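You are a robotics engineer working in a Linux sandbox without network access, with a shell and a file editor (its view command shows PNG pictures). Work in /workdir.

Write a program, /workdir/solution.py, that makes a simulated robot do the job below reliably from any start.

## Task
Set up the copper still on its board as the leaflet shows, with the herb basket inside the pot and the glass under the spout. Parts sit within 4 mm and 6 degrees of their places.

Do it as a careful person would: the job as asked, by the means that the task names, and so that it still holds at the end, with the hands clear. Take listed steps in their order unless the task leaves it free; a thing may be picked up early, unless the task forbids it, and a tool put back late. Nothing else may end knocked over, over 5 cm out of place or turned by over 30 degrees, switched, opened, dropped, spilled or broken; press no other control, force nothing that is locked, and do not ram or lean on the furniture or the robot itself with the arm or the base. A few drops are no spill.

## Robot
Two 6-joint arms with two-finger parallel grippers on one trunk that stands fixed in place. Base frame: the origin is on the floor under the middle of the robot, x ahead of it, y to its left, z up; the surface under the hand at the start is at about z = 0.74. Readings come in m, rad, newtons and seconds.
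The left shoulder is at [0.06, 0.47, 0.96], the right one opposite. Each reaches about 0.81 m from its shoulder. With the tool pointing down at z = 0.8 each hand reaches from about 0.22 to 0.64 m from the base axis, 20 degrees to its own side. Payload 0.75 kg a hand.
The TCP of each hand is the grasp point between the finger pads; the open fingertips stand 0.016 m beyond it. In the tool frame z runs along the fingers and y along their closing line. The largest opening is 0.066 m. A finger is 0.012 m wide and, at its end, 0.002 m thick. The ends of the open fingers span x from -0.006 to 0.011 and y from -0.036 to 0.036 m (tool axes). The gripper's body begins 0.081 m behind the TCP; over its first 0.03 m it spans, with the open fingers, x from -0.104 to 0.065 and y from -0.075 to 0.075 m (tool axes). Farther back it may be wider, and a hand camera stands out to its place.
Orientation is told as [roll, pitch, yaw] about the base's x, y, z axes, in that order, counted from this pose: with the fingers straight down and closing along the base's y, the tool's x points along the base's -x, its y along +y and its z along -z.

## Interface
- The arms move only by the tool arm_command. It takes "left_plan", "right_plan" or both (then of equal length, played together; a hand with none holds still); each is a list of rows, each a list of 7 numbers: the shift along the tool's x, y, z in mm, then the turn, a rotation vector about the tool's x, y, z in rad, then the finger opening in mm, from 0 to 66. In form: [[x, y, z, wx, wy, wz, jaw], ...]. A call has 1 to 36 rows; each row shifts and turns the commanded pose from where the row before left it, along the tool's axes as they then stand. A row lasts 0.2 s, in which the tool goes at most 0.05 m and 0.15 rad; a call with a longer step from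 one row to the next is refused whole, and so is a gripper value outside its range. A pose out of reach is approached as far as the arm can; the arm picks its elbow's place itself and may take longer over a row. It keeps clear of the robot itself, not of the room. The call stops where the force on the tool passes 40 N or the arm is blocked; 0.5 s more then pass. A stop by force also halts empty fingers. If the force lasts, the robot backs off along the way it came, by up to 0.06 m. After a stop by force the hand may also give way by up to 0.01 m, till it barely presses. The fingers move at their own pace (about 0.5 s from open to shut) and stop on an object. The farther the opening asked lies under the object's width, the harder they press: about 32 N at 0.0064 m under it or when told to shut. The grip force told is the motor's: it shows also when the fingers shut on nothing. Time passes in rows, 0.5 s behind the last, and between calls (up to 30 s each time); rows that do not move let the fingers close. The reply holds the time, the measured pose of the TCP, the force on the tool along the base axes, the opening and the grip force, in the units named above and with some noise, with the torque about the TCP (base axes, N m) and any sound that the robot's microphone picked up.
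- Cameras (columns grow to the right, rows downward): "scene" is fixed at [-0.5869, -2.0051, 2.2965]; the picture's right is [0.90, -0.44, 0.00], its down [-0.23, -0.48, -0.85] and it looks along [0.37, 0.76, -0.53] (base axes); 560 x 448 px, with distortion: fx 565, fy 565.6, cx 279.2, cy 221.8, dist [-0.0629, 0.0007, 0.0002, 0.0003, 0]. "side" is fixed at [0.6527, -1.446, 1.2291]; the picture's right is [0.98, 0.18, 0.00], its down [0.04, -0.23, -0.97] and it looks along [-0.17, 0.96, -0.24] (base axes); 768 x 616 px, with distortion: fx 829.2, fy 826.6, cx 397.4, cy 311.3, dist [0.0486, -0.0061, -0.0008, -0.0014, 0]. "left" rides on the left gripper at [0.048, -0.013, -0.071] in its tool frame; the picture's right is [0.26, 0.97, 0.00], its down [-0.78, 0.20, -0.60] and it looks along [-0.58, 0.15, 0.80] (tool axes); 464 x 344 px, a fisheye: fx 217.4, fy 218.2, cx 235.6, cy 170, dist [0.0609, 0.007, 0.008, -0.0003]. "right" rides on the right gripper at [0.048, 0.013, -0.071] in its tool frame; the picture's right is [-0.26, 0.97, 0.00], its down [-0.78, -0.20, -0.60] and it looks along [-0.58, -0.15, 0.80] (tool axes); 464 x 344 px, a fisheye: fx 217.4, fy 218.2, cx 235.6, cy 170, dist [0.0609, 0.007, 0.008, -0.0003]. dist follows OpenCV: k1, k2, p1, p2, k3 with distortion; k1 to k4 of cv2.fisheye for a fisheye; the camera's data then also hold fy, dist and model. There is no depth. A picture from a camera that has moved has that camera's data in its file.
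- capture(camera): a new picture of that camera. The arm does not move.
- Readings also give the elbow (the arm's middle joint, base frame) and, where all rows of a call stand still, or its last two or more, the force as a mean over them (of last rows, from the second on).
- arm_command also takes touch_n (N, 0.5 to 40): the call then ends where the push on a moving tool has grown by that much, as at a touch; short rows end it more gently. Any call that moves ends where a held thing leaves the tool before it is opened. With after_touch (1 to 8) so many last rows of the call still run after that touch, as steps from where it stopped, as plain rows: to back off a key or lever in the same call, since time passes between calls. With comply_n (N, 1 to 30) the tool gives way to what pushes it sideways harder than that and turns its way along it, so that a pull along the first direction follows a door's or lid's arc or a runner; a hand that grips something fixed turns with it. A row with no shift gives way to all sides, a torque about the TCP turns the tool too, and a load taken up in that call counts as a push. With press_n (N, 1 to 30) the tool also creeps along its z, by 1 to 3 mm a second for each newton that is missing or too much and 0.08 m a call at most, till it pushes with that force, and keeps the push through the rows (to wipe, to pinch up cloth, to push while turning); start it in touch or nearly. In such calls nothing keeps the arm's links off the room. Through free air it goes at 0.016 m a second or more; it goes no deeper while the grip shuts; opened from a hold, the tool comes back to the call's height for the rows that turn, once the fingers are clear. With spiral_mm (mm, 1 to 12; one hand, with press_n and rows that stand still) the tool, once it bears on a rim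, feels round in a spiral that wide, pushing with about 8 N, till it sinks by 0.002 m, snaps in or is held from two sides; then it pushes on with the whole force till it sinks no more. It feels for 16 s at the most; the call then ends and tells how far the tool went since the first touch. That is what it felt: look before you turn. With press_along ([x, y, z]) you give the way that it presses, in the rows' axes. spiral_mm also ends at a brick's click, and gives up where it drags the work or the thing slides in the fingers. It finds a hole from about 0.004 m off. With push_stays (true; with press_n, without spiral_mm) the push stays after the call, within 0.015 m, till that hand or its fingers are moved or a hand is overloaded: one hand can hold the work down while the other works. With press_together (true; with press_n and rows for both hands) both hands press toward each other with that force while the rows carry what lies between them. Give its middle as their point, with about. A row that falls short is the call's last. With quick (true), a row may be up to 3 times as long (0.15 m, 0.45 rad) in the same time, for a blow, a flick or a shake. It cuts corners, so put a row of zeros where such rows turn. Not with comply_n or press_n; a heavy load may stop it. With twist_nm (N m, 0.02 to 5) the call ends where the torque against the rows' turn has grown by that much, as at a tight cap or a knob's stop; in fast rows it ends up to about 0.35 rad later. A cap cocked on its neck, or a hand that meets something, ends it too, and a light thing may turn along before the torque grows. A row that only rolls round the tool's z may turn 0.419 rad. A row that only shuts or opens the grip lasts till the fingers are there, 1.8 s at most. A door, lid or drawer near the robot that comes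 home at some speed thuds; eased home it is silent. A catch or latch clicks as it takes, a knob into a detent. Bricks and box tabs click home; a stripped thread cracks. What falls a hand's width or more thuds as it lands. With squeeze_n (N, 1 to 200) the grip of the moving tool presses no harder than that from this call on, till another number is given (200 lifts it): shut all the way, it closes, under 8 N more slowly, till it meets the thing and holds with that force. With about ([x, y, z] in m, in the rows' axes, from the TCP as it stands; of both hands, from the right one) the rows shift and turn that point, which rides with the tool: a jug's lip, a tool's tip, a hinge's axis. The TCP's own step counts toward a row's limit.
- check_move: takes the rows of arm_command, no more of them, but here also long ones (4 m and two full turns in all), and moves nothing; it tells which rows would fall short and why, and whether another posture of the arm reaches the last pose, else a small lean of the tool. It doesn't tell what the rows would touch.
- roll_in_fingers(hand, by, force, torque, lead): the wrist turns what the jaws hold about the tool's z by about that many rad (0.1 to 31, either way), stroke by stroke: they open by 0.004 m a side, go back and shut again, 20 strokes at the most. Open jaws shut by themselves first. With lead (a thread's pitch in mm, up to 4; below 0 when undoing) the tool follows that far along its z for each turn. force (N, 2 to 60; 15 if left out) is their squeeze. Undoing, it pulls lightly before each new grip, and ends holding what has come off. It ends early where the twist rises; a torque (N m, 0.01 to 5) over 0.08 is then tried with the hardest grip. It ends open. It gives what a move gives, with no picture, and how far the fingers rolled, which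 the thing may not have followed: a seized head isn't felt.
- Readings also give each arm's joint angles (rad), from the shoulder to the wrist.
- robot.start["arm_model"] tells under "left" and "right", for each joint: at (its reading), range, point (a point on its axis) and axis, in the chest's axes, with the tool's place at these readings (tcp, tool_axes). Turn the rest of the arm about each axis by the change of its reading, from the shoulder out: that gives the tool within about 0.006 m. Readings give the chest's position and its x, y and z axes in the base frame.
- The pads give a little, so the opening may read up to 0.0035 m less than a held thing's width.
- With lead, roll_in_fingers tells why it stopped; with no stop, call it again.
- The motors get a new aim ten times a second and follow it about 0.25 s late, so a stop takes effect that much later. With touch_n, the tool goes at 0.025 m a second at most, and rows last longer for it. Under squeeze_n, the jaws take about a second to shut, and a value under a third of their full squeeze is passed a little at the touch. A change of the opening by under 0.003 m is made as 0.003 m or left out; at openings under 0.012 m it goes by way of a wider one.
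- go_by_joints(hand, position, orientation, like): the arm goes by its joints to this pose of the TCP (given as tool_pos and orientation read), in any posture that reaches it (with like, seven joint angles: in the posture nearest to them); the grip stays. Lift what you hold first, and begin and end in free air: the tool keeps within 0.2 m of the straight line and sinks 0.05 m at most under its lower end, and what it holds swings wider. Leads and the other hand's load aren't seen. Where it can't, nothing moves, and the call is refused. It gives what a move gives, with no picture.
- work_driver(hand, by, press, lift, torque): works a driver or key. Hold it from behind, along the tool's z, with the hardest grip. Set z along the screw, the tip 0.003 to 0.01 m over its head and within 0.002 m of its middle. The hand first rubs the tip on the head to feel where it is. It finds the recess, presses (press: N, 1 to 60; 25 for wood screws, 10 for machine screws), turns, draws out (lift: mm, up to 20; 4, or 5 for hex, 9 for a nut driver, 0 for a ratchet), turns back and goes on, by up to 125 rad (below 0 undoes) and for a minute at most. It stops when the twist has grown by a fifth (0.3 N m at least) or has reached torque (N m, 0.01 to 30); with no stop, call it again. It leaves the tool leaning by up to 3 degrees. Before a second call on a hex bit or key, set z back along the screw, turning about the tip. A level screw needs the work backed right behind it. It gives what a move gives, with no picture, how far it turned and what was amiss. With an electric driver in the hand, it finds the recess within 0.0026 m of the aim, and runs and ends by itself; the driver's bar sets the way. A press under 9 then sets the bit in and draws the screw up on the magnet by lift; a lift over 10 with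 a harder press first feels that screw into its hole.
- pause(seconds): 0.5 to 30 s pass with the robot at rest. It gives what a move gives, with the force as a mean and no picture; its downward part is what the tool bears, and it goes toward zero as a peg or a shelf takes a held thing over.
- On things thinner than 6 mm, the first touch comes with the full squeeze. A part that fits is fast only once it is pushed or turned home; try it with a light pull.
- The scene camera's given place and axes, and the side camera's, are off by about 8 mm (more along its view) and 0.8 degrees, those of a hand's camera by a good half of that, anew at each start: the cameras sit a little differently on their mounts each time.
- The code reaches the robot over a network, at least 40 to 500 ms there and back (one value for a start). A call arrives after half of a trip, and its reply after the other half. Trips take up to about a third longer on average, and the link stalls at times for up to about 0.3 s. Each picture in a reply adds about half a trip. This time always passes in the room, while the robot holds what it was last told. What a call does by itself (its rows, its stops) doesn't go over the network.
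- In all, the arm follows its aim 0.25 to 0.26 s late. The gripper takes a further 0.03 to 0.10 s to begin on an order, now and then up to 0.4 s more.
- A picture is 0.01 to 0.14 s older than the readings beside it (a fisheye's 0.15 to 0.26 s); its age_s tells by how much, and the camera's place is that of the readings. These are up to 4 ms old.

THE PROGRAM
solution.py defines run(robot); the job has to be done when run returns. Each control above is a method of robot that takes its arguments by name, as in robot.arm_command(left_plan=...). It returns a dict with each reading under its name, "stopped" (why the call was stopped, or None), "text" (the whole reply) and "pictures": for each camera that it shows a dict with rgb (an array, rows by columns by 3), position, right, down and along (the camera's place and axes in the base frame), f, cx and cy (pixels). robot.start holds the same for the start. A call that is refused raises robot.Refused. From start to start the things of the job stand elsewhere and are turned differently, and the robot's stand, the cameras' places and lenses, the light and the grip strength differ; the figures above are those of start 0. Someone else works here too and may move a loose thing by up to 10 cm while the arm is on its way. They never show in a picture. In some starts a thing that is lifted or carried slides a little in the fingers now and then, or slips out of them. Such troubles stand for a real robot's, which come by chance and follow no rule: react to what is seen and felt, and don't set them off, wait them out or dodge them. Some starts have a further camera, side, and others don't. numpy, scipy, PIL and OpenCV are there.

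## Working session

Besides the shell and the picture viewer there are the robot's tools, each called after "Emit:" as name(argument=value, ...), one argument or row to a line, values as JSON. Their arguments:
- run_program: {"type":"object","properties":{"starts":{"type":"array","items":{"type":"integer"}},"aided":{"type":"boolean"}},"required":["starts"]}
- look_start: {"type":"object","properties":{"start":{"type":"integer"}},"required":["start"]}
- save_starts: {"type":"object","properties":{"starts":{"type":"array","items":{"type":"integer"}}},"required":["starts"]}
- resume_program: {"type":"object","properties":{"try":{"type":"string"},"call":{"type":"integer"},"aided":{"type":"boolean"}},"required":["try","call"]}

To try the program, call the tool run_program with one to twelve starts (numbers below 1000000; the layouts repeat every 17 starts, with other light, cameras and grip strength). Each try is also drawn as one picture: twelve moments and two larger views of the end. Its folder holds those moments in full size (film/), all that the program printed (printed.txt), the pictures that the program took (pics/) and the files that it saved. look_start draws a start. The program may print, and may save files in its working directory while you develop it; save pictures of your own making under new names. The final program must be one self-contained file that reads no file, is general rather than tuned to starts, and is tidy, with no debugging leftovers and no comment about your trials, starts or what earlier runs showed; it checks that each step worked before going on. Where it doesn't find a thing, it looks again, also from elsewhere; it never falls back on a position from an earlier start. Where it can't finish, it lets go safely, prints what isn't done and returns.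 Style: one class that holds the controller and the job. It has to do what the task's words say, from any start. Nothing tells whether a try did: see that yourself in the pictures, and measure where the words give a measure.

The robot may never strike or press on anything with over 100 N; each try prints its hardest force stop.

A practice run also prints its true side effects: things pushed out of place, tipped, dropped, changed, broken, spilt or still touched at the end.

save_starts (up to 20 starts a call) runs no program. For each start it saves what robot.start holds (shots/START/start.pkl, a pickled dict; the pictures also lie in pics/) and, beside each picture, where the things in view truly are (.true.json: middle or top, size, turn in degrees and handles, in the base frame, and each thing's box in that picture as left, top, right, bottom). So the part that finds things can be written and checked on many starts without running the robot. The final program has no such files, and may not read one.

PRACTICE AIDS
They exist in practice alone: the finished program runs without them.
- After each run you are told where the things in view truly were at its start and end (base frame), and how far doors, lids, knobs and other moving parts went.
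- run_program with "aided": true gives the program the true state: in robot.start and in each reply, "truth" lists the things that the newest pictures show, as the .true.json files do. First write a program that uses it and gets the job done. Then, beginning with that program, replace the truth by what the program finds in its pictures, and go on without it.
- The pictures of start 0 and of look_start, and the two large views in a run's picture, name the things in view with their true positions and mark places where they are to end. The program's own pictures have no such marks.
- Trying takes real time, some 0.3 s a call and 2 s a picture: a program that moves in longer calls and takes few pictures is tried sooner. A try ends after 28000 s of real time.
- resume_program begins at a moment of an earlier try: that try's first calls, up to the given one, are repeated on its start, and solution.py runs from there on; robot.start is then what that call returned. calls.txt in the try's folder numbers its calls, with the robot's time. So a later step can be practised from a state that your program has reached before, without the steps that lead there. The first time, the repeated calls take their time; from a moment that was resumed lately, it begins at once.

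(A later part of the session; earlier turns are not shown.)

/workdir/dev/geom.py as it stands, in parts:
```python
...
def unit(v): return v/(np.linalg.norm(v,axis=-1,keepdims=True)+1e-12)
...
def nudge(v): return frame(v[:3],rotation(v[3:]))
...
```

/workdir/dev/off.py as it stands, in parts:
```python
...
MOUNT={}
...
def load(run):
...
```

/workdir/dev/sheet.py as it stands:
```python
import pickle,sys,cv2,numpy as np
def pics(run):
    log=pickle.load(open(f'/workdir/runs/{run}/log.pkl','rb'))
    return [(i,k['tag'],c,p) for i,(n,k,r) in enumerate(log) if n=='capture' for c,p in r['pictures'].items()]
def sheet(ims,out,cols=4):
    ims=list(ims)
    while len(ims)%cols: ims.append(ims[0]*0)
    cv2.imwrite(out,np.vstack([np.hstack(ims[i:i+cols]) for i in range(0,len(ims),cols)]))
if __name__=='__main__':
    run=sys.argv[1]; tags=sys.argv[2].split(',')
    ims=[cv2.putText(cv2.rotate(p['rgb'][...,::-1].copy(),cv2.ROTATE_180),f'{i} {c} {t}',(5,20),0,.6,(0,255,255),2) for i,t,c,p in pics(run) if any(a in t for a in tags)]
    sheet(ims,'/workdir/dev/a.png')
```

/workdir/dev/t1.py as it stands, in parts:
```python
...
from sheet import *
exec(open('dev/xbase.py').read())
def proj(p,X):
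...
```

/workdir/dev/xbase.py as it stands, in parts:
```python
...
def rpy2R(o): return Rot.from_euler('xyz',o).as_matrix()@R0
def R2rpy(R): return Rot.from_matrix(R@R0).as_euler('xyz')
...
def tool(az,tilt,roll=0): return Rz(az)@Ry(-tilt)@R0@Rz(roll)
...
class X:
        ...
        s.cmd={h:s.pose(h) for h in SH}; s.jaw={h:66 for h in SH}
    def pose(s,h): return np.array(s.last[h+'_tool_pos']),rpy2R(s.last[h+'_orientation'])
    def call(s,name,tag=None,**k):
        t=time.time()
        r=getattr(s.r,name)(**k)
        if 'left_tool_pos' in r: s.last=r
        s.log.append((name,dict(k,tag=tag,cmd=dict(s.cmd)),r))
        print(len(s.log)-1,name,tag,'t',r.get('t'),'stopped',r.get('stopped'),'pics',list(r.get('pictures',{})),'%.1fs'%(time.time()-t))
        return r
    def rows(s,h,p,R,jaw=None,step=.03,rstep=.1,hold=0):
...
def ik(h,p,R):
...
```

```bash
cd /workdir; cat > dev/t5.py <<'E'
import pickle,numpy as np,sys
sys.path.insert(0,'dev'); import xbase as xb
exec(open('dev/xbase.py').read().replace('d>.565','d>.605'))
np.set_printoptions(precision=1,suppress=True,linewidth=190)
out=pickle.load(open(f'runs/{sys.argv[1]}/out.pkl','rb'))
q0=0
for k,(tag,h,u,r) in enumerate(out):
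    if tag in('pic','jaw') or h=='left' or k>134 or 30<k<44 or 60<k<121: continue
    q=ik(h,np.array(r[h+'_tool_pos']),rpy2R(r[h+'_orientation']))
    print(k,tag[:8],'dq',(q-q0)*1000,'u-q',(u-q)*1000,'F',np.array(r[h+'_force']).round().astype(int)); q0=q
r=out[-1][3]['pictures']['right']; print({k:v for k,v in r.items() if k!='rgb'})
E
python dev/t5.py 006_start3
```

```text
1 parkr dq [  90.9 -394.6 2043.7  -26.3 1223.7   98.5] u-q [ -4.5 -26.1   5.4  -0.9  -9.4  -6.4] F [10  3  6]
2 near0 dq [175.9  92.2  59.3 -26.9 -73.2 184.1] u-q [ 5.9 -0.7  0.3 -5.5 -1.3  9. ] F [ 0 -1  6]
3 nearstai dq [26.3  0.8 20.6 10.2  9.9 28.8] u-q [ -0.4 -21.5  -0.3   4.2   8.8   0.3] F [10  2  1]
4 nearstai dq [ 17.9 -14.8  15.9  22.   28.6  19.7] u-q [  1.7 -26.8   3.8   2.2   0.3   0.6] F [12  2  2]
5 nearstai dq [ 19.5 -24.7  23.8  21.8  15.3  15.1] u-q [  2.2 -22.    0.1   0.5   4.9   5.5] F [12  2  0]
6 nearstai dq [-0.3 -1.1  2.4 -4.6 -1.8  0.3] u-q [ -5.5 -12.9 -10.3  -2.9  -1.3  -2.8] F [6 3 0]
7 nearstai dq [-10.8   0.7  -1.6  -5.4  -7.6  -8.2] u-q [ -2.6  -5.6 -16.7  -5.6  -1.7  -2.6] F [-5  0 -4]
8 nearstai dq [ -7.2   5.5 -17.5 -13.4  -0.2  -4.8] u-q [-3.5 -3.1 -7.2 -0.1 -9.5 -5.8] F [-8 -2 -3]
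9 nearstai dq [-11.2   5.9  -5.6  -4.7 -11.2  -8.6] u-q [-0.3 -1.  -9.5 -3.5 -6.3 -5.2] F [-10  -2  -3]
10 nearstai dq [ -7.4   5.6  -4.   -6.2  -8.9 -15.9] u-q [ -0.9   1.4 -13.5  -5.2  -5.4   2.7] F [-10  -2  -3]
11 nearstai dq [ -5.5   5.4  -6.4 -11.8  -6.   -0. ] u-q [ -3.4   4.  -15.1  -1.4  -7.5  -5.3] F [-9 -2 -3]
12 nearstai dq [ -5.6   7.8 -10.2  -8.8  -4.4  -4.2] u-q [ -5.8   4.3 -12.9  -0.6 -11.1  -9.1] F [-10  -1  -3]
13 nearstai dq [-15.5   6.5  -2.7  -3.3 -14.5 -21.6] u-q [  1.8   5.7 -18.2  -5.3  -4.6   4.5] F [-9 -1 -4]
14 nearstai dq [ -2.    7.9  -8.7 -12.8  -4.2  -0.6] u-q [ -4.2   5.8 -17.5  -0.5  -8.4  -2.9] F [-11  -2  -2]
15 nearstai dq [-13.2  12.1 -11.6  -6.4  -8.5 -15. ] u-q [  1.    1.7 -13.9  -2.1  -7.9   4.1] F [-10  -1  -3]
16 nearstai dq [ -5.6   8.9  -7.7 -10.  -11.5  -4.8] u-q [ -1.4   0.8 -14.2  -0.1  -4.4   0.8] F [-11  -2  -3]
17 nearstai dq [ 5.5 -0.8  0.8 -1.   0.4  4.8] u-q [ 1.1 -6.4 -7.   8.9  3.1  4. ] F [ 1 -1 -1]
18 nearstai dq [ 5.3 -0.5  5.7 13.3  2.2  9.4] u-q [  3.8 -13.8  -4.7   3.6   9.    2.6] F [10  1  2]
19 nearstai dq [10.2  0.4  6.3  6.7 11.4  7.3] u-q [  1.5 -22.2  -3.1   4.9   5.6   3.3] F [12  1  1]
20 nearstai dq [ 7.  -5.9  9.7  7.1  3.8 12.9] u-q [  2.5 -24.3  -4.8   5.8   9.8  -1.6] F [12  2  1]
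21 nearstai dq [  7.4 -12.2   5.7   8.4  11.5   3.5] u-q [  3.1 -20.2  -2.4   5.4   6.2   2.8] F [13  2  0]
22 nearstai dq [ 3.7 -3.2  6.6 13.3  9.5  1.5] u-q [  7.4 -25.   -1.    0.1   4.8   9.3] F [12  2  0]
23 nearstai dq [  9.4 -10.6  11.1   7.    4.6   6.7] u-q [  6.  -22.4  -4.2   1.1   8.1  10.6] F [13  2  2]
24 nearstai dq [ 9.9 -9.3  8.3  8.4  8.5 17.6] u-q [  4.1 -21.1  -4.5   0.6   7.6   1.1] F [10  4  1]
25 nearstai dq [ 6.5 -4.1  3.2  3.2 11.3  3.5] u-q [  5.6 -25.    0.3   5.4   4.2   5.6] F [11  2  0]
26 nearstai dq [  8.6 -13.3  13.5   9.1   3.    5.3] u-q [  5.  -19.7  -5.3   4.3   9.3   8.3] F [11  3  0]
27 nearstai dq [14.6 -4.   5.1  4.8  8.2 24.1] u-q [ -1.7 -23.7  -2.3   7.6   9.1  -7.8] F [12  3  1]
28 nearpaus dq [-1.8 -2.1  1.9  9.1  2.4 -4.9] u-q [  0.2 -21.6  -4.3  -1.6   6.7  -2.9] F [9 4 0]
29 nearpaus dq [ 1.3 -1.   1.1 -2.2  0.6  2.1] u-q [ -1.1 -20.6  -5.4   0.6   6.2  -5. ] F [8 4 0]
30 nearpaus dq [ 0.8 -1.   0.5 -0.1  0.5  0.8] u-q [ -1.9 -19.7  -5.8   0.7   5.7  -5.8] F [8 3 0]
44 farstair dq [ 262.5  806.5 -869.5 -483.8 -646.2  226.8] u-q [ -5.6  -6.3 -11.1   1.5  -8.   -9.8] F [-16 -10  -2]
45 farstair dq [-11.7  10.4 -12.7  -1.3 -16.1 -19.3] u-q [-1.9 -8.7 -6.4 -5.2  0.1  1.5] F [-5 -3  2]
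46 farstair dq [ 5.6  1.6  0.5 -3.4  4.  10.8] u-q [  0.6 -18.3   1.1   6.2   4.1  -1.3] F [5 3 3]
47 farstair dq [ 8.6  1.3  7.3 10.5 11.3  5.5] u-q [  0.  -27.6   1.8   3.8   0.8   1.2] F [6 2 1]
48 farstair dq [ 5.4 -0.7 15.9 11.7  0.7  8.7] u-q [  2.6 -34.9  -6.1   0.1   8.1   0.5] F [13  9  0]
49 farstair dq [ 8.7 -1.1  4.6  5.6  9.9  6.7] u-q [  1.8 -41.8  -2.7   2.5   6.2   1.8] F [15 10 -1]
50 farstair dq [ 8.8 -3.3  8.1  3.2 10.4 10. ] u-q [  1.  -46.5  -2.7   7.3   3.8  -0.2] F [16 11 -1]
51 farstair dq [11.4 -4.4  1.4  1.7 11.3 22.1] u-q [ -2.3 -50.1   3.9  13.6   0.4 -14.3] F [17 11  0]
52 farstair dq [  7.1 -12.3  14.4   8.7   7.5   1.6] u-q [ -1.4 -45.7  -2.5  12.8   1.   -7.9] F [17 12 -1]
53 farstair dq [ 7.3 -9.5 10.8 11.6  2.9  7.5] u-q [ -0.7 -44.2  -5.3   9.2   6.   -7.4] F [16 10 -2]
54 farstair dq [ 6.6 -7.4  7.7  7.5  7.9  9.9] u-q [  0.7 -44.8  -5.1   9.8   6.1  -9.3] F [18 12 -2]
55 farstair dq [ 8.3 -4.7  1.7 11.1 11.8 -1.3] u-q [  0.4 -48.2   1.3   6.6   2.4  -0. ] F [15 12 -2]
56 farstair dq [ 6.7 -8.9 11.1 12.5  4.3  6.3] u-q [  1.7 -47.2  -1.8   2.1   6.    1.7] F [12  9 -4]
57 farpause dq [ 0.  -1.8 -1.4  8.5 10.7 -3.3] u-q [  1.7 -45.5  -0.4  -6.5  -4.7   5. ] F [ 5  4 -6]
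58 farpause dq [-0.  -1.  -0.5  0.8  1.3 -1. ] u-q [  1.7 -44.5   0.1  -7.3  -6.    6. ] F [ 4  4 -4]
59 farpause dq [ 0.8 -0.9 -0.9 -2.5  0.6  3.4] u-q [  0.9 -43.6   1.   -4.7  -6.6   2.6] F [ 6  4 -4]
60 back dq [-585.5 -812.6  675.3  366.8  573.6 -561.3] u-q [  1.3 -28.5   6.3   2.9   4.9   1.6] F [12  2  3]
121 out 0.01 dq [-183.1 1027.7 -885.6   30.1 -497.6  -90.4] u-q [ -2.   -7.9  -9.9   0.  -11.8  -0.1] F [-19   3   0]
122 in 0.015 dq [ -1.3 -80.8 232.4   7.1 -15.6 -10.1] u-q [ -0.8 -47.1  -2.2  -7.    3.8  10. ] F [21 -2 -3]
123 out 0.01 dq [  -0.2  178.6 -424.4  -10.2    4.9   11.4] u-q [ -0.6  -5.7 -17.8   3.2  -1.1  -1.4] F [-24   1  -3]
124 in 0.015 dq [ -0.2 -74.2 218.1   0.8   3.1  -1.8] u-q [ -0.4 -51.5   4.1   2.3  -4.2   0.4] F [22 -2 -3]
125 out 0.01 dq [  -0.2  150.9 -373.4    4.2   -1.4   -0.2] u-q [ -0.1  -7.4 -12.4  -1.8  -2.8   0.6] F [-28   3  -4]
126 in 0.015 dq [  0.9 -88.4 250.8  -1.4 -11.5   5. ] u-q [ -1.  -39.  -23.3  -0.4   8.7  -4.4] F [27 -1 -1]
127 out 0.01 dq [  -0.2  160.3 -392.5   -1.9   10.2   -0.9] u-q [ -0.8  -4.3 -20.8   1.5  -1.5  -3.5] F [-12   1   2]
128 in 0.015 dq [ -0.2 -72.8 220.6   2.4  -0.8  -1.5] u-q [ -0.6 -51.6  -1.3  -0.9  -0.7  -2. ] F [29 -2 -2]
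129 out 0.04 dq [   1.  -136.   269.2   -3.8   -8.3    5.6] u-q [ -1.6 -45.6 -10.6   2.9   7.6  -7.6] F [24 -3 -1]
130 in 0.04  dq [  -0.2 -126.4  242.2   -0.6   -0.9   -4.6] u-q [ -1.4 -39.2 -12.8   3.4   8.4  -3. ] F [16 -2 -5]
131 out 0.04 dq [  -0.3  171.8 -406.6    1.2   -4.2   -1.9] u-q [ -1.1   9.  -46.2   2.2  12.6  -1.1] F [-21   2   0]
132 in 0.04  dq [ -0.1 -64.3 203.    4.2   4.3  -0.1] u-q [ -1.1 -46.7  -9.2  -2.    8.3  -1. ] F [22 -2 -3]
133 out 0.04 dq [  -0.8  150.3 -372.2    0.9    1.8   -3.1] u-q [ -0.2  -2.1 -27.1  -2.9   6.5   2.1] F [-25   3  -3]
134 in 0.04  dq [  0.5 -70.6 208.   -1.9   8.6   4.2] u-q [ -0.8 -51.5   4.9  -1.   -2.   -2.2] F [25 -2 -3]
{'position': array([ 0.4, -0.5,  1.1]), 'right': array([0.4, 0.9, 0.2]), 'down': array([-0.1, -0.2,  1. ]), 'along': array([ 0.9, -0.4,  0. ]), 'f': 217.4, 'cx': 235.6, 'cy': 170.0, 'fy': 218.2, 'dist': array([ 0.1,  0. ,  0. , -0. ]), 'model': 'fisheye', 'age_s': 0.176}
```

```bash
cd /workdir; python - <<'E'
import pickle,cv2,numpy as np,sys
sys.path.insert(0,'dev'); from sheet import sheet
ims=[]
for run in ('006_start3','006_start12'):
  out=pickle.load(open(f'runs/{run}/out.pkl','rb'))
  L=[o for o in out if o[0]=='pic']
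  for i in ((0,2,5) if run[-1]=='3' else (7,9,12)):
    o=L[i]; im=o[3]['pictures'][o[1]]['rgb'].astype(float)/255
    im=cv2.resize((im**.55*255).astype(np.uint8)[::-1,::-1,::-1],None,fx=1.4,fy=1.4)
    ims.append(cv2.putText(im,f"{o[1]} {o[2][o[1]+'_grip_width']}",(5,20),0,.6,(0,255,255),2))
  print([o[2][o[1]+'_grip_width'] for o in L])
sheet(ims,'dev/a.png',3)
E
```

```text
[0.0661, 0.05, 0.0349, 0.02, 0.0079, 0.0, 0.0661, 0.0661, 0.05, 0.0349, 0.02, 0.0079, 0.0, 0.0661]
[0.0661, 0.0501, 0.035, 0.0199, 0.0081, 0.0, 0.0658, 0.0661, 0.0501, 0.035, 0.0199, 0.0081, 0.0, 0.0661]
```

View /workdir/dev/a.png

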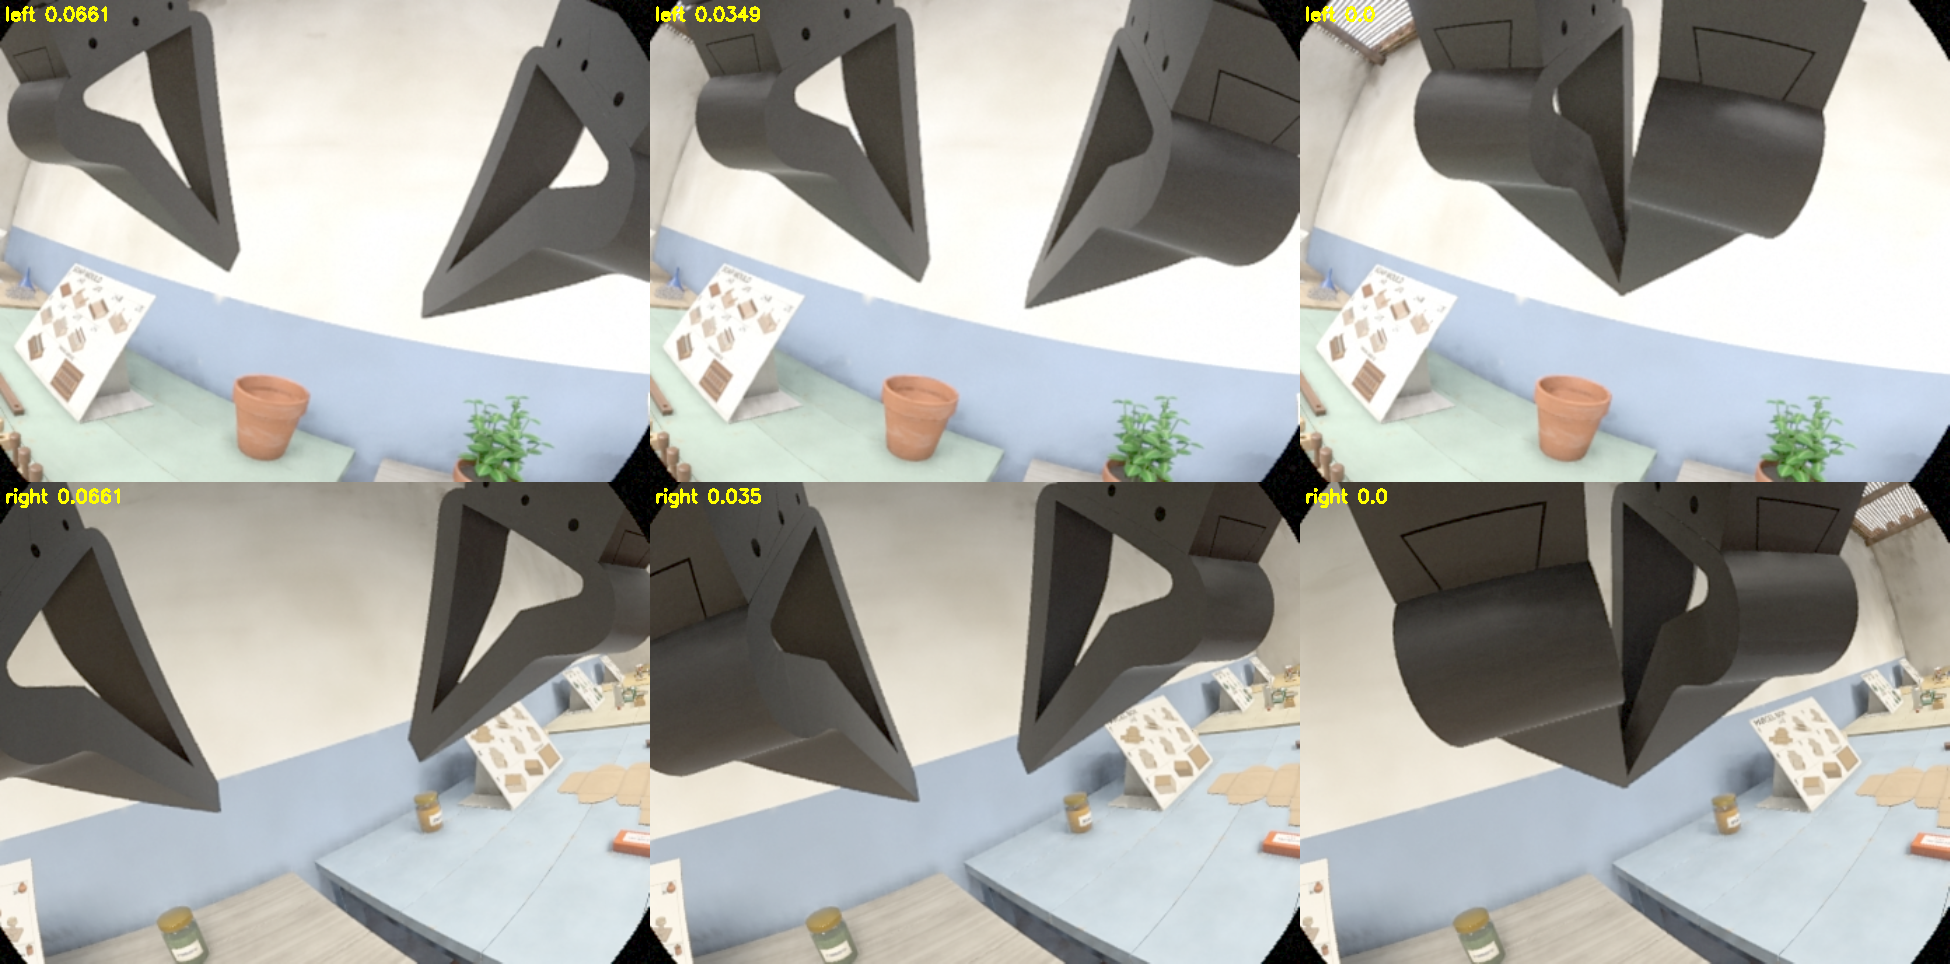

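```bash
cd /workdir; cat > dev/x3.py <<'E'
def run(robot):
    x=X(robot); out=[]
    def rec(tag,r): x.last=r; out.append((tag,x.cmd['right'],{k:v for k,v in r.items() if k!='truth'}))
    def mv(p,R,tag,hold=0,step=.03,rstep=.1):
        rec(tag,robot.arm_command(right_plan=x.rows('right',np.array(p,float),R,66,step,rstep,hold)))
    try:
        for p,R in [([.5,-.3,1.0],tool(.3,.5))]:
            p=np.array(p)
            r=robot.go_by_joints(hand='right',position=list(p+[0,0,.04]),orientation=list(map(float,R2rpy(R)))); x.cmd['right']=(p+[0,0,.04],R); rec('byj',r)
            mv(p,R,'down')
            for i in range(4): mv(p,R,'zero')
            for i in range(12): p=p-[0,0,.001]; mv(p,R,'z1')
            for i in range(2): rec('pause',robot.pause(seconds=.5))
            for i in range(8): p=p-[0,0,.001]; mv(p,R,'z1h',3)
            for i in range(10): p=p+[0,.001,0]; mv(p,R,'y1')
            for i in range(8): p=p+[0,.0003,0]; mv(p,R,'y.3')
            for i in range(8): p=p-[0,0,.005]; mv(p,R,'z5slow',2,.001)
            for i in range(6): p=p-[0,0,.005]; mv(p,R,'z5')
    finally: pickle.dump(out,open('out.pkl','wb'))
E
cat dev/xbase.py dev/x3.py > solution.py
cat > dev/t6.py <<'E'
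import pickle,numpy as np,sys
exec(open('dev/xbase.py').read().replace('d>.565','d>.605'))
np.set_printoptions(precision=1,suppress=True,linewidth=190)
out=pickle.load(open(f'runs/{sys.argv[1]}/out.pkl','rb')); h='right'; p0=0
for k,(tag,(pc,Rc),r) in enumerate(out):
    p,R=np.array(r[h+'_tool_pos']),rpy2R(r[h+'_orientation']); q=ik(h,p,R); u=ik(h,pc,Rc)
    print(k,tag,'dp',(p-p0)*1000,'e',(p-pc)*1000,Rot.from_matrix(R@Rc.T).as_rotvec()*1000,'u-q',(u-q)*1000); p0=p
E
```

```text
(no output)
```

Emit:
run_program(
  starts=[3],
  aided=true,
)

```text
start 3: the program ran to its end; ended at 68 s after 60 calls; force stops 0; side effects: none; picture: runs/007_start3/film.png
truly, at the start (base frame, m): still board middle [0.494, -0.178, 0.798], turned 177.0 degrees; spirit burner middle [0.447, 0.342, 0.761], turned 155.0 degrees; still trivet middle [0.461, 0.215, 0.773], turned -98.0 degrees; copper still pot middle [0.565, 0.023, 0.792], turned -19.0 degrees; herb basket middle [0.305, 0.223, 0.772], turned -101.0 degrees; onion shaped still head middle [0.42, 0.045, 0.791], turned 69.0 degrees; little green glass middle [0.288, 0.03, 0.767], turned 141.0 degrees; worm cooler middle [0.335, -0.469, 0.788], turned -127.0 degrees; swan neck pipe middle [0.539, -0.409, 0.82], turned -93.0 degrees; dial thermometer middle [0.466, -0.448, 0.761], turned -77.0 degrees; thermometer holder middle [0.415, -0.335, 0.753], turned -90.0 degrees; pipe rest middle [0.539, -0.413, 0.791], turned -93.0 degrees
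truly, at the end (base frame, m): still board middle [0.494, -0.178, 0.798], turned 177.0 degrees; spirit burner middle [0.447, 0.342, 0.761], turned 155.0 degrees; still trivet middle [0.461, 0.215, 0.773], turned -98.0 degrees; copper still pot middle [0.565, 0.023, 0.792], turned -19.0 degrees; herb basket middle [0.305, 0.223, 0.772], turned -101.0 degrees; onion shaped still head middle [0.42, 0.045, 0.791], turned 69.0 degrees; little green glass middle [0.288, 0.03, 0.767], turned 141.0 degrees; worm cooler middle [0.335, -0.469, 0.788], turned -127.0 degrees; swan neck pipe middle [0.539, -0.409, 0.82], turned -93.0 degrees; dial thermometer middle [0.466, -0.448, 0.761], turned -77.0 degrees; thermometer holder middle [0.415, -0.335, 0.753], turned -90.0 degrees; pipe rest middle [0.539, -0.413, 0.791], turned -93.0 degrees; leaflet middle [0.81, -0.107, 0.873], turned -99.0 degrees; yard rosemary jar lid middle [0.85, -0.48, 0.832], turned -90.0 degrees; yard rosemary jar middle [0.85, -0.48, 0.787], turned -90.0 degrees
```

```bash
cd /workdir; python dev/t6.py 007_start3
```

```text
0 byj dp [ 499.3 -298.5 1029.6] e [ -0.7   1.5 -10.4] [-8.2 26.8 -7. ] u-q [ -4.9 -19.7  -1.1   3.7  -7.7 -13.6]
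1 down dp [ -0.6  -0.7 -31.4] e [-1.3  0.8 -1.8] [-4.3  8.1 -1. ] u-q [-4.  -3.1  0.7  4.  -7.1 -6.3]
2 zero dp [-0.1 -0.1 -1.9] e [-1.4  0.7 -3.7] [-2.4  7.6 -0. ] u-q [-2.8 -3.7 -5.3  1.   0.9 -3.6]
3 zero dp [ 0.  -0.1 -0.3] e [-1.4  0.6 -4. ] [-2.7  8.6 -2. ] u-q [-3.  -4.4 -5.2  2.3  0.3 -6.4]
4 zero dp [-0.1  0.  -0.2] e [-1.5  0.6 -4.2] [-2.7  8.6 -2. ] u-q [-3.1 -4.3 -6.   2.4  1.  -6.6]
5 zero dp [ 0.   0.3 -0.2] e [-1.5  0.9 -4.4] [-2.7  8.6 -2. ] u-q [-3.9 -4.8 -6.   2.9  1.5 -7.6]
6 z1 dp [ 0.1 -0.2 -0.1] e [-1.4  0.7 -3.5] [-2.7  8.6 -2. ] u-q [-3.3 -4.1 -3.8  2.4 -1.3 -6.6]
7 z1 dp [ 0.   0.  -0.2] e [-1.4  0.7 -2.7] [-2.7  8.6 -2. ] u-q [-3.3 -3.4 -2.   2.3 -3.9 -6.4]
8 z1 dp [ 0.6 -0.3 -0.5] e [-0.8  0.4 -2.2] [-2.4  7.6 -2. ] u-q [-2.  -3.9  0.1  1.5 -4.4 -4.7]
9 z1 dp [ 0.1 -0.1 -0.9] e [-0.7  0.3 -2.1] [-2.4  7.6 -2. ] u-q [-1.6 -4.   0.5  1.3 -4.7 -4.2]
10 z1 dp [-0.9 -0.3 -2.4] e [-1.6  0.  -3.5] [-2.7  8.6 -2. ] u-q [-1.7 -2.8 -5.6  1.5 -0.8 -4.7]
11 z1 dp [-0.2 -0.1 -0.4] e [-1.8 -0.1 -2.9] [-2.7  8.6 -2. ] u-q [-1.7 -1.5 -5.1  1.3 -2.5 -4.5]
12 z1 dp [-0.2 -0.2 -1.1] e [-2.  -0.3 -3. ] [-2.7  8.6 -2. ] u-q [-1.4 -0.8 -6.4  1.2 -1.9 -4.1]
13 z1 dp [-0.4  0.  -1.4] e [-2.4 -0.3 -3.4] [-2.7  8.6 -2. ] u-q [-1.8 -0.1 -8.8  1.5 -0.3 -4.8]
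14 z1 dp [ 0.4  0.1 -0.3] e [-2.  -0.2 -2.7] [-2.4  7.6 -2. ] u-q [-1.7 -0.3 -6.4  1.5 -1.5 -4.6]
15 z1 dp [ 0.6  0.4 -1.1] e [-1.4  0.2 -2.8] [-2.4  7.6 -2. ] u-q [-2.1 -2.6 -3.7  1.8 -1.9 -5.1]
16 z1 dp [-0.2 -0.4 -0.9] e [-1.6 -0.2 -2.7] [-2.4  7.6 -2. ] u-q [-1.3 -1.4 -4.9  1.2 -1.8 -4. ]
17 z1 dp [-0.2  0.  -1.2] e [-1.8 -0.2 -2.9] [-0.7  8.2 -0. ] u-q [-0.2 -1.  -6.2 -3.  -0.6  0.8]
18 pause dp [-0.1 -0.1 -0.4] e [-1.9 -0.3 -3.3] [-0.7  8.2 -0. ] u-q [-0.  -0.9 -7.6 -3.   0.8  0.9]
19 pause dp [ 0.1 -0.1 -0.3] e [-1.8 -0.4 -3.6] [-0.7  8.2 -0. ] u-q [ 0.3 -1.4 -8.1 -3.2  1.7  1.3]
20 z1h dp [ 0.4  0.1 -1.6] e [-1.4 -0.3 -4.2] [-3.   9.6 -1. ] u-q [-0.5 -4.3 -5.7 -0.1 -0.  -1.7]
21 z1h dp [-0.2  0.  -1.3] e [-1.6 -0.3 -4.5] [-3.   9.6 -1. ] u-q [-0.7 -4.1 -7.   0.1  1.1 -2.1]
22 z1h dp [-0.1 -0.1 -0.4] e [-1.7 -0.4 -3.9] [-3.   9.6 -1. ] u-q [-0.6 -3.1 -6.2 -0.1 -0.7 -1.7]
23 z1h dp [ 0.3  0.1 -0.7] e [-1.4 -0.3 -3.6] [-0.7  8.2 -0. ] u-q [ 0.5 -2.8 -6.3 -3.3  1.3  1.6]
24 z1h dp [-0.1 -0.3 -0.6] e [-1.5 -0.6 -3.2] [-1.3 10.1 -0. ] u-q [ 1.2 -2.7 -4.4 -4.3 -2.6  3. ]
25 z1h dp [ 0.1  0.2 -1.6] e [-1.4 -0.4 -3.8] [-1.3 10.1 -0. ] u-q [ 0.8 -3.8 -4.9 -3.9 -0.9  2.3]
26 z1h dp [ 0.3 -0.1 -0.6] e [-1.1 -0.5 -3.4] [-0.7  8.2 -0. ] u-q [ 1.3 -3.3 -4.9 -4.   0.5  2.8]
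27 z1h dp [-0.2 -0.1 -1.5] e [-1.3 -0.6 -3.9] [-0.7  8.2 -0. ] u-q [ 1.3 -3.2 -6.9 -3.9  2.3  2.7]
28 y1 dp [-0.2  0.  -0.9] e [-1.5 -1.6 -4.8] [-3.   9.6 -1. ] u-q [ 2.6 -3.4 -9.1 -2.1  2.6  2.4]
29 y1 dp [-0.3  1.1 -0.1] e [-1.8 -1.5 -4.9] [-3.   9.6 -1. ] u-q [  2.   -2.8 -10.3  -1.7   3.1   1.6]
30 y1 dp [-0.2  0.5 -0.4] e [-2.  -2.  -5.3] [-3.   9.6 -1. ] u-q [  3.1  -2.  -12.7  -2.3   4.9   2.9]
31 y1 dp [-0.3  1.3 -0.6] e [-2.3 -1.7 -5.9] [-3.2 10.5 -2. ] u-q [  1.8  -2.6 -13.6  -0.8   5.3  -0.3]
32 y1 dp [0.1 0.1 0.1] e [-2.2 -2.6 -5.8] [-3.2 10.5 -2. ] u-q [  4.1  -1.7 -14.5  -2.5   5.4   2.9]
33 y1 dp [-0.2  1.8 -0.6] e [-2.4 -1.8 -6.4] [-3.8 12.4 -3. ] u-q [  1.8  -3.7 -13.4  -0.6   4.   -1.5]
34 y1 dp [ 0.1  1.2 -0.5] e [-2.3 -1.6 -6.9] [-3.8 12.4 -3. ] u-q [  1.4  -4.7 -13.7  -0.2   5.4  -2.2]
35 y1 dp [0.  0.2 0.1] e [-2.3 -2.4 -6.8] [-3.8 12.4 -2. ] u-q [  3.6  -3.6 -14.8  -2.4   5.6   2.2]
36 y1 dp [-0.1  1.7  0.3] e [-2.4 -1.7 -6.5] [-3.8 12.4 -2. ] u-q [  1.8  -3.8 -13.5  -1.3   4.4  -0.1]
37 y1 dp [0.  0.7 0.2] e [-2.4 -2.  -6.3] [-3.8 12.4 -2. ] u-q [  2.5  -3.2 -13.6  -1.9   3.9   0.9]
38 y.3 dp [-0.2  1.2  0. ] e [-2.6 -1.1 -6.3] [-3.8 12.4 -2. ] u-q [  0.1  -3.8 -12.8  -0.3   3.6  -2.4]
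39 y.3 dp [0.  0.1 0. ] e [-2.6 -1.3 -6.3] [-3.2 10.5 -2. ] u-q [  0.5  -2.6 -15.    0.    6.6  -2.3]
40 y.3 dp [0.1 0.1 0. ] e [-2.5 -1.5 -6.3] [-3.2 10.5 -2. ] u-q [  1.1  -2.7 -15.   -0.4   6.6  -1.5]
41 y.3 dp [-0.3  0.4  0. ] e [-2.8 -1.4 -6.3] [-3.8 12.4 -2. ] u-q [  0.6  -2.8 -14.1  -0.6   3.9  -1.7]
42 y.3 dp [0.3 0.7 0.4] e [-2.5 -1.  -5.9] [-3.8 12.4 -2. ] u-q [ -0.   -3.7 -11.5  -0.3   2.1  -2.4]
43 y.3 dp [0.  0.4 0.1] e [-2.5 -0.9 -5.8] [-3.8 12.4 -2. ] u-q [ -0.3  -3.7 -11.1  -0.2   1.8  -2.7]
44 y.3 dp [-0.4  0.   0.1] e [-2.9 -1.2 -5.7] [-3.8 12.4 -2. ] u-q [  0.   -2.1 -12.9  -0.4   2.   -2.3]
45 y.3 dp [ 0.1  0.3 -0.4] e [-2.8 -1.2 -6.1] [-3.8 12.4 -2. ] u-q [  0.1  -2.8 -13.4  -0.4   3.2  -2.3]
46 z5slow dp [ 1.2  1.1 -1.2] e [-1.6 -0.1 -2.3] [-1.3 10.1 -1. ] u-q [-0.4 -2.1 -1.9 -3.3 -5.7  0.1]
47 z5slow dp [ 0.2  0.  -4.7] e [-1.4 -0.1 -2. ] [-0.7  8.2 -1. ] u-q [-0.3 -1.6 -2.3 -3.  -3.9  0. ]
48 z5slow dp [-0.1 -0.1 -5.7] e [-1.5 -0.2 -2.7] [-2.9  9.6 -4. ] u-q [-1.6 -3.1 -2.   1.9 -5.2 -6.6]
49 z5slow dp [-0.2  0.5 -2.6] e [-1.7  0.3 -0.3] [-0.7  8.2 -3. ] u-q [-2.   0.7  0.7 -0.9 -9.4 -4.5]
50 z5slow dp [-0.2  0.  -5.4] e [-1.9  0.3 -0.7] [-0.1  6.3 -1. ] u-q [-1.9  1.6 -2.7 -1.8 -4.8 -2.1]
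51 z5slow dp [ 0.   0.  -3.9] e [-1.9  0.3  0.4] [-0.7  8.2  1. ] u-q [ -1.3   2.3   1.   -4.8 -11.    2.9]
52 z5slow dp [ 0.  -0.3 -6.4] e [-1.9 -0.  -1. ] [-2.4  7.6 -1. ] u-q [-1.8  0.6 -1.8 -0.  -7.  -2.6]
53 z5slow dp [ 0.8  0.4 -4.3] e [-1.1  0.4 -0.3] [-2.4  7.6 -1. ] u-q [ -1.9  -1.    3.1  -0.4 -10.2  -2.2]
54 z5 dp [ 0.3  0.3 -4.3] e [-0.8  0.7  0.4] [-2.4  7.6 -0. ] u-q [ -2.1  -1.1   5.9  -1.4 -12.8  -0.4]
55 z5 dp [-0.3  0.1 -5.6] e [-1.1  0.8 -0.2] [-2.4  7.6 -0. ] u-q [ -2.7  -1.2   3.9  -0.8 -10.7  -1.5]
56 z5 dp [ 0.  -0.5 -4.3] e [-1.1  0.3  0.5] [-2.4  7.6  2. ] u-q [ -1.    0.5   4.   -4.2 -12.3   4.6]
57 z5 dp [ 0.   0.2 -5.8] e [-1.1  0.5 -0.3] [-2.4  7.6  2. ] u-q [ -1.4  -0.9   3.1  -3.6 -10.    3.6]
58 z5 dp [-0.3 -0.3 -5.5] e [-1.4  0.2 -0.8] [-2.4  7.6  2. ] u-q [-1.  -0.6  0.7 -3.7 -7.9  4. ]
59 z5 dp [-0.4  0.1 -4.6] e [-1.8  0.3 -0.4] [-2.4  7.6  2. ] u-q [-1.7  1.  -0.1 -3.4 -8.7  3.2]
```

```bash
cd /workdir; python - <<'E'
import pickle,cv2,numpy as np,sys
sys.path.insert(0,'dev'); from sheet import sheet
ims=[]
out=pickle.load(open(f'runs/006_start3/out.pkl','rb'))
L=[o for o in out if o[0]=='pic']
for i in (0,3):
    o=L[i]; im=o[3]['pictures'][o[1]]['rgb'].astype(float)/255
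    im=cv2.resize((np.clip(im*2.2,0,1)**.7*255).astype(np.uint8)[::-1,::-1,::-1][:240],None,fx=3,fy=3,interpolation=cv2.INTER_CUBIC)
    ims.append(im)
sheet(ims,'dev/a.png',1)
p=L[0][3]['pictures']['left']; print(p['position'],p['right'],p['down'],p['along'])
E
python - <<'E'
import json,glob,collections,numpy as np
D=collections.defaultdict(list)
for s in range(17):
    seen={}
    for f in glob.glob(f'/workdir/shots/{s}/pics/*.true.json'):
        j=json.load(open(f)); T=j if isinstance(j,list) else j['things']
        for t in T: seen[t['name']]=t
    for n,t in seen.items():
        c=t.get('centre') or t.get('middle') or t.get('top')
        if c and abs(c[1])<.9: D[n].append([*c,t.get('yaw',0),*t['size']])
for n,v in D.items():
    v=np.array(v); print(n,len(v),v.min(0).round(2)[:4],v.max(0).round(2)[:4],v[0,4:])
E
```

```text
[0.3707 0.5105 1.0951] [-0.4178  0.8833 -0.2124] [-0.1256  0.1754  0.9765] [0.8999 0.4346 0.0376]
still board 17 [   0.43   -0.18    0.8  -165.  ] [5.90e-01 8.00e-02 8.00e-01 1.77e+02] [0.3   0.18  0.116]
spirit burner 17 [ 3.00e-01 -6.00e-02  7.60e-01 -1.46e+02] [  0.62   0.36   0.76 155.  ] [0.048 0.048 0.042]
still trivet 17 [ 3.10e-01  1.40e-01  7.70e-01 -1.74e+02] [  0.61   0.52   0.77 124.  ] [0.1   0.1   0.066]
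copper still pot 17 [ 3.40e-01  2.00e-02  7.90e-01 -1.75e+02] [  0.59   0.34   0.79 163.  ] [0.12  0.12  0.104]
herb basket 17 [ 3.00e-01  7.00e-02  7.70e-01 -1.76e+02] [  0.75   0.47   0.77 126.  ] [0.054 0.054 0.064]
onion shaped still head 17 [ 4.20e-01 -3.00e-02  7.90e-01 -1.77e+02] [  0.76   0.55   0.79 172.  ] [0.082 0.078 0.102]
little green glass 17 [   0.29   -0.4     0.77 -179.  ] [6.60e-01 1.00e-01 7.70e-01 1.56e+02] [0.043 0.043 0.055]
worm cooler 17 [   0.32   -0.51    0.79 -127.  ] [  0.52  -0.27   0.79 167.  ] [0.08  0.116 0.097]
swan neck pipe 17 [   0.54   -0.42    0.82 -101.  ] [  0.67  -0.17   0.82 -66.  ] [0.181 0.03  0.136]
dial thermometer 17 [   0.29   -0.45    0.76 -133.  ] [ 7.00e-01 -2.00e-02  7.60e-01  1.79e+02] [0.034 0.034 0.042]
thermometer holder 15 [  0.42  -0.34   0.75 -90.  ] [  0.52  -0.18   0.75 -90.  ] [0.04  0.04  0.027]
pipe rest 12 [   0.54   -0.43    0.79 -101.  ] [  0.67  -0.18   0.79 -70.  ] [0.22  0.06  0.102]
```

View /workdir/dev/a.png

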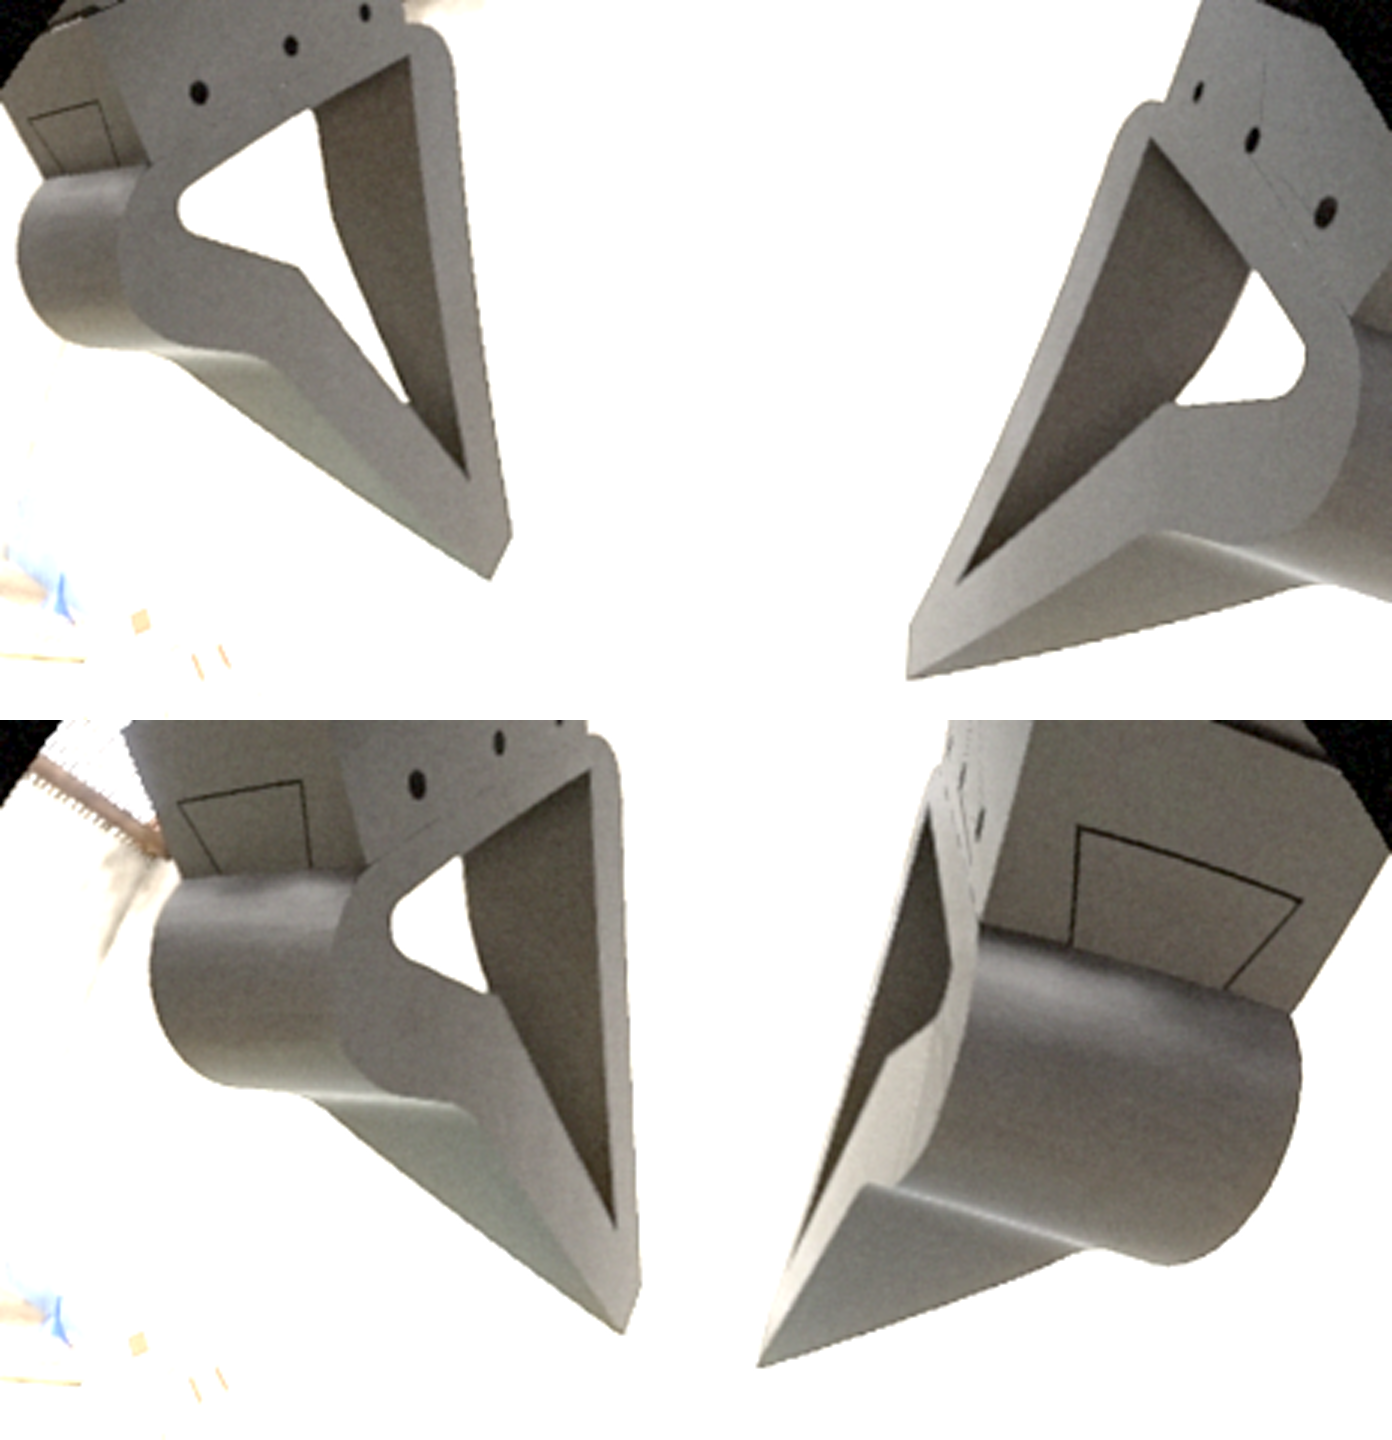

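```bash
cd /workdir; cat > dev/t7.py <<'E'
from off import *
np.set_printoptions(precision=1,suppress=True,linewidth=170)
out=pickle.load(open(f'runs/006_start3/out.pkl','rb')); L=[o for o in out if o[0]=='pic']; lens=L[0][3]['pictures']['left']
def ray(X,Y):
    u,v=463-((X+.5)/3-.5),343-((Y+.5)/3-.5)
    K=np.array([[lens['f'],0,lens['cx']],[0,lens['fy'],lens['cy']],[0,0,1]])
    x=cv2.fisheye.undistortPoints(np.array([[[u,v]]]),K,np.array(lens['dist']))[0,0]; return unit(np.r_[x,1])
M=MOUNT['left']@nudge(np.r_[.0035,-.0014,-.0041,np.radians([0,-.37,.8])])
pts=dict(tipn=((490,580),(623,613),1),tipf=((512,536),(640,562),1),fartop=((453,65),(619,50),1),apex=((467,477),(614,505),1),wtop=((409,57),(589,50),1),wknee=((298,267),(497,275),1),knee=((270,365),(468,387),1),bulge=((122,250),(332,245),1),notch=((152,166),(363,153),1),notchb=((45,178),(178,160),1),kneeb=((165,355),(315,378),1),hole=((198,92),(417,64),1),
  bulgeb=((18,255),(151,245),1),rtipn=((907,680),(758,646),-1),rknee=((1148,535),(862,465),-1),rnotch=((1352,316),(980,205),-1),rwtop=((1151,138),(928,88),-1),rkneeb=((1320,585),(1095,528),-1),rapex=((957,587),(790,548),-1))
for n,(a,b,s) in pts.items():
    A=np.zeros((3,3));B=np.zeros(3)
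    for uv,w in ((a,.0661),(b,.020)):
        d=M[:3,:3]@ray(*uv); o=M[:3,3]-[0,s*w/2,0]; P=np.eye(3)-np.outer(d,d); A+=P;B+=P@o
    print(n,np.linalg.solve(A,B)*1000)
E
python dev/t7.py
```

```text
tipn [ 7.2  0.6 15.8]
tipf [-2.6  0.7 16.5]
fartop [-27.9   7.2 -52.8]
apex [ 0.8  2.4 -2.5]
wtop [-19.    7.5 -55.7]
wknee [  9.2   6.8 -43.6]
knee [ 17.6   6.8 -37.9]
bulge [ 23.9   9.  -55.3]
notch [ 17.4   9.8 -58.9]
notchb [ 15.6  31.5 -58.8]
kneeb [ 18.7  22.8 -38.1]
hole [ 10.9   8.6 -62.7]
bulgeb [ 23.6  28.5 -55.2]
rtipn [ 8.8 -0.9 14.9]
rknee [ 20.   -5.5 -38.9]
rnotch [ 20.2  -7.7 -59.9]
rwtop [-16.3  -7.8 -56. ]
rkneeb [ 20.2 -24.3 -37.8]
rapex [ 2.6 -2.4 -2.5]
```

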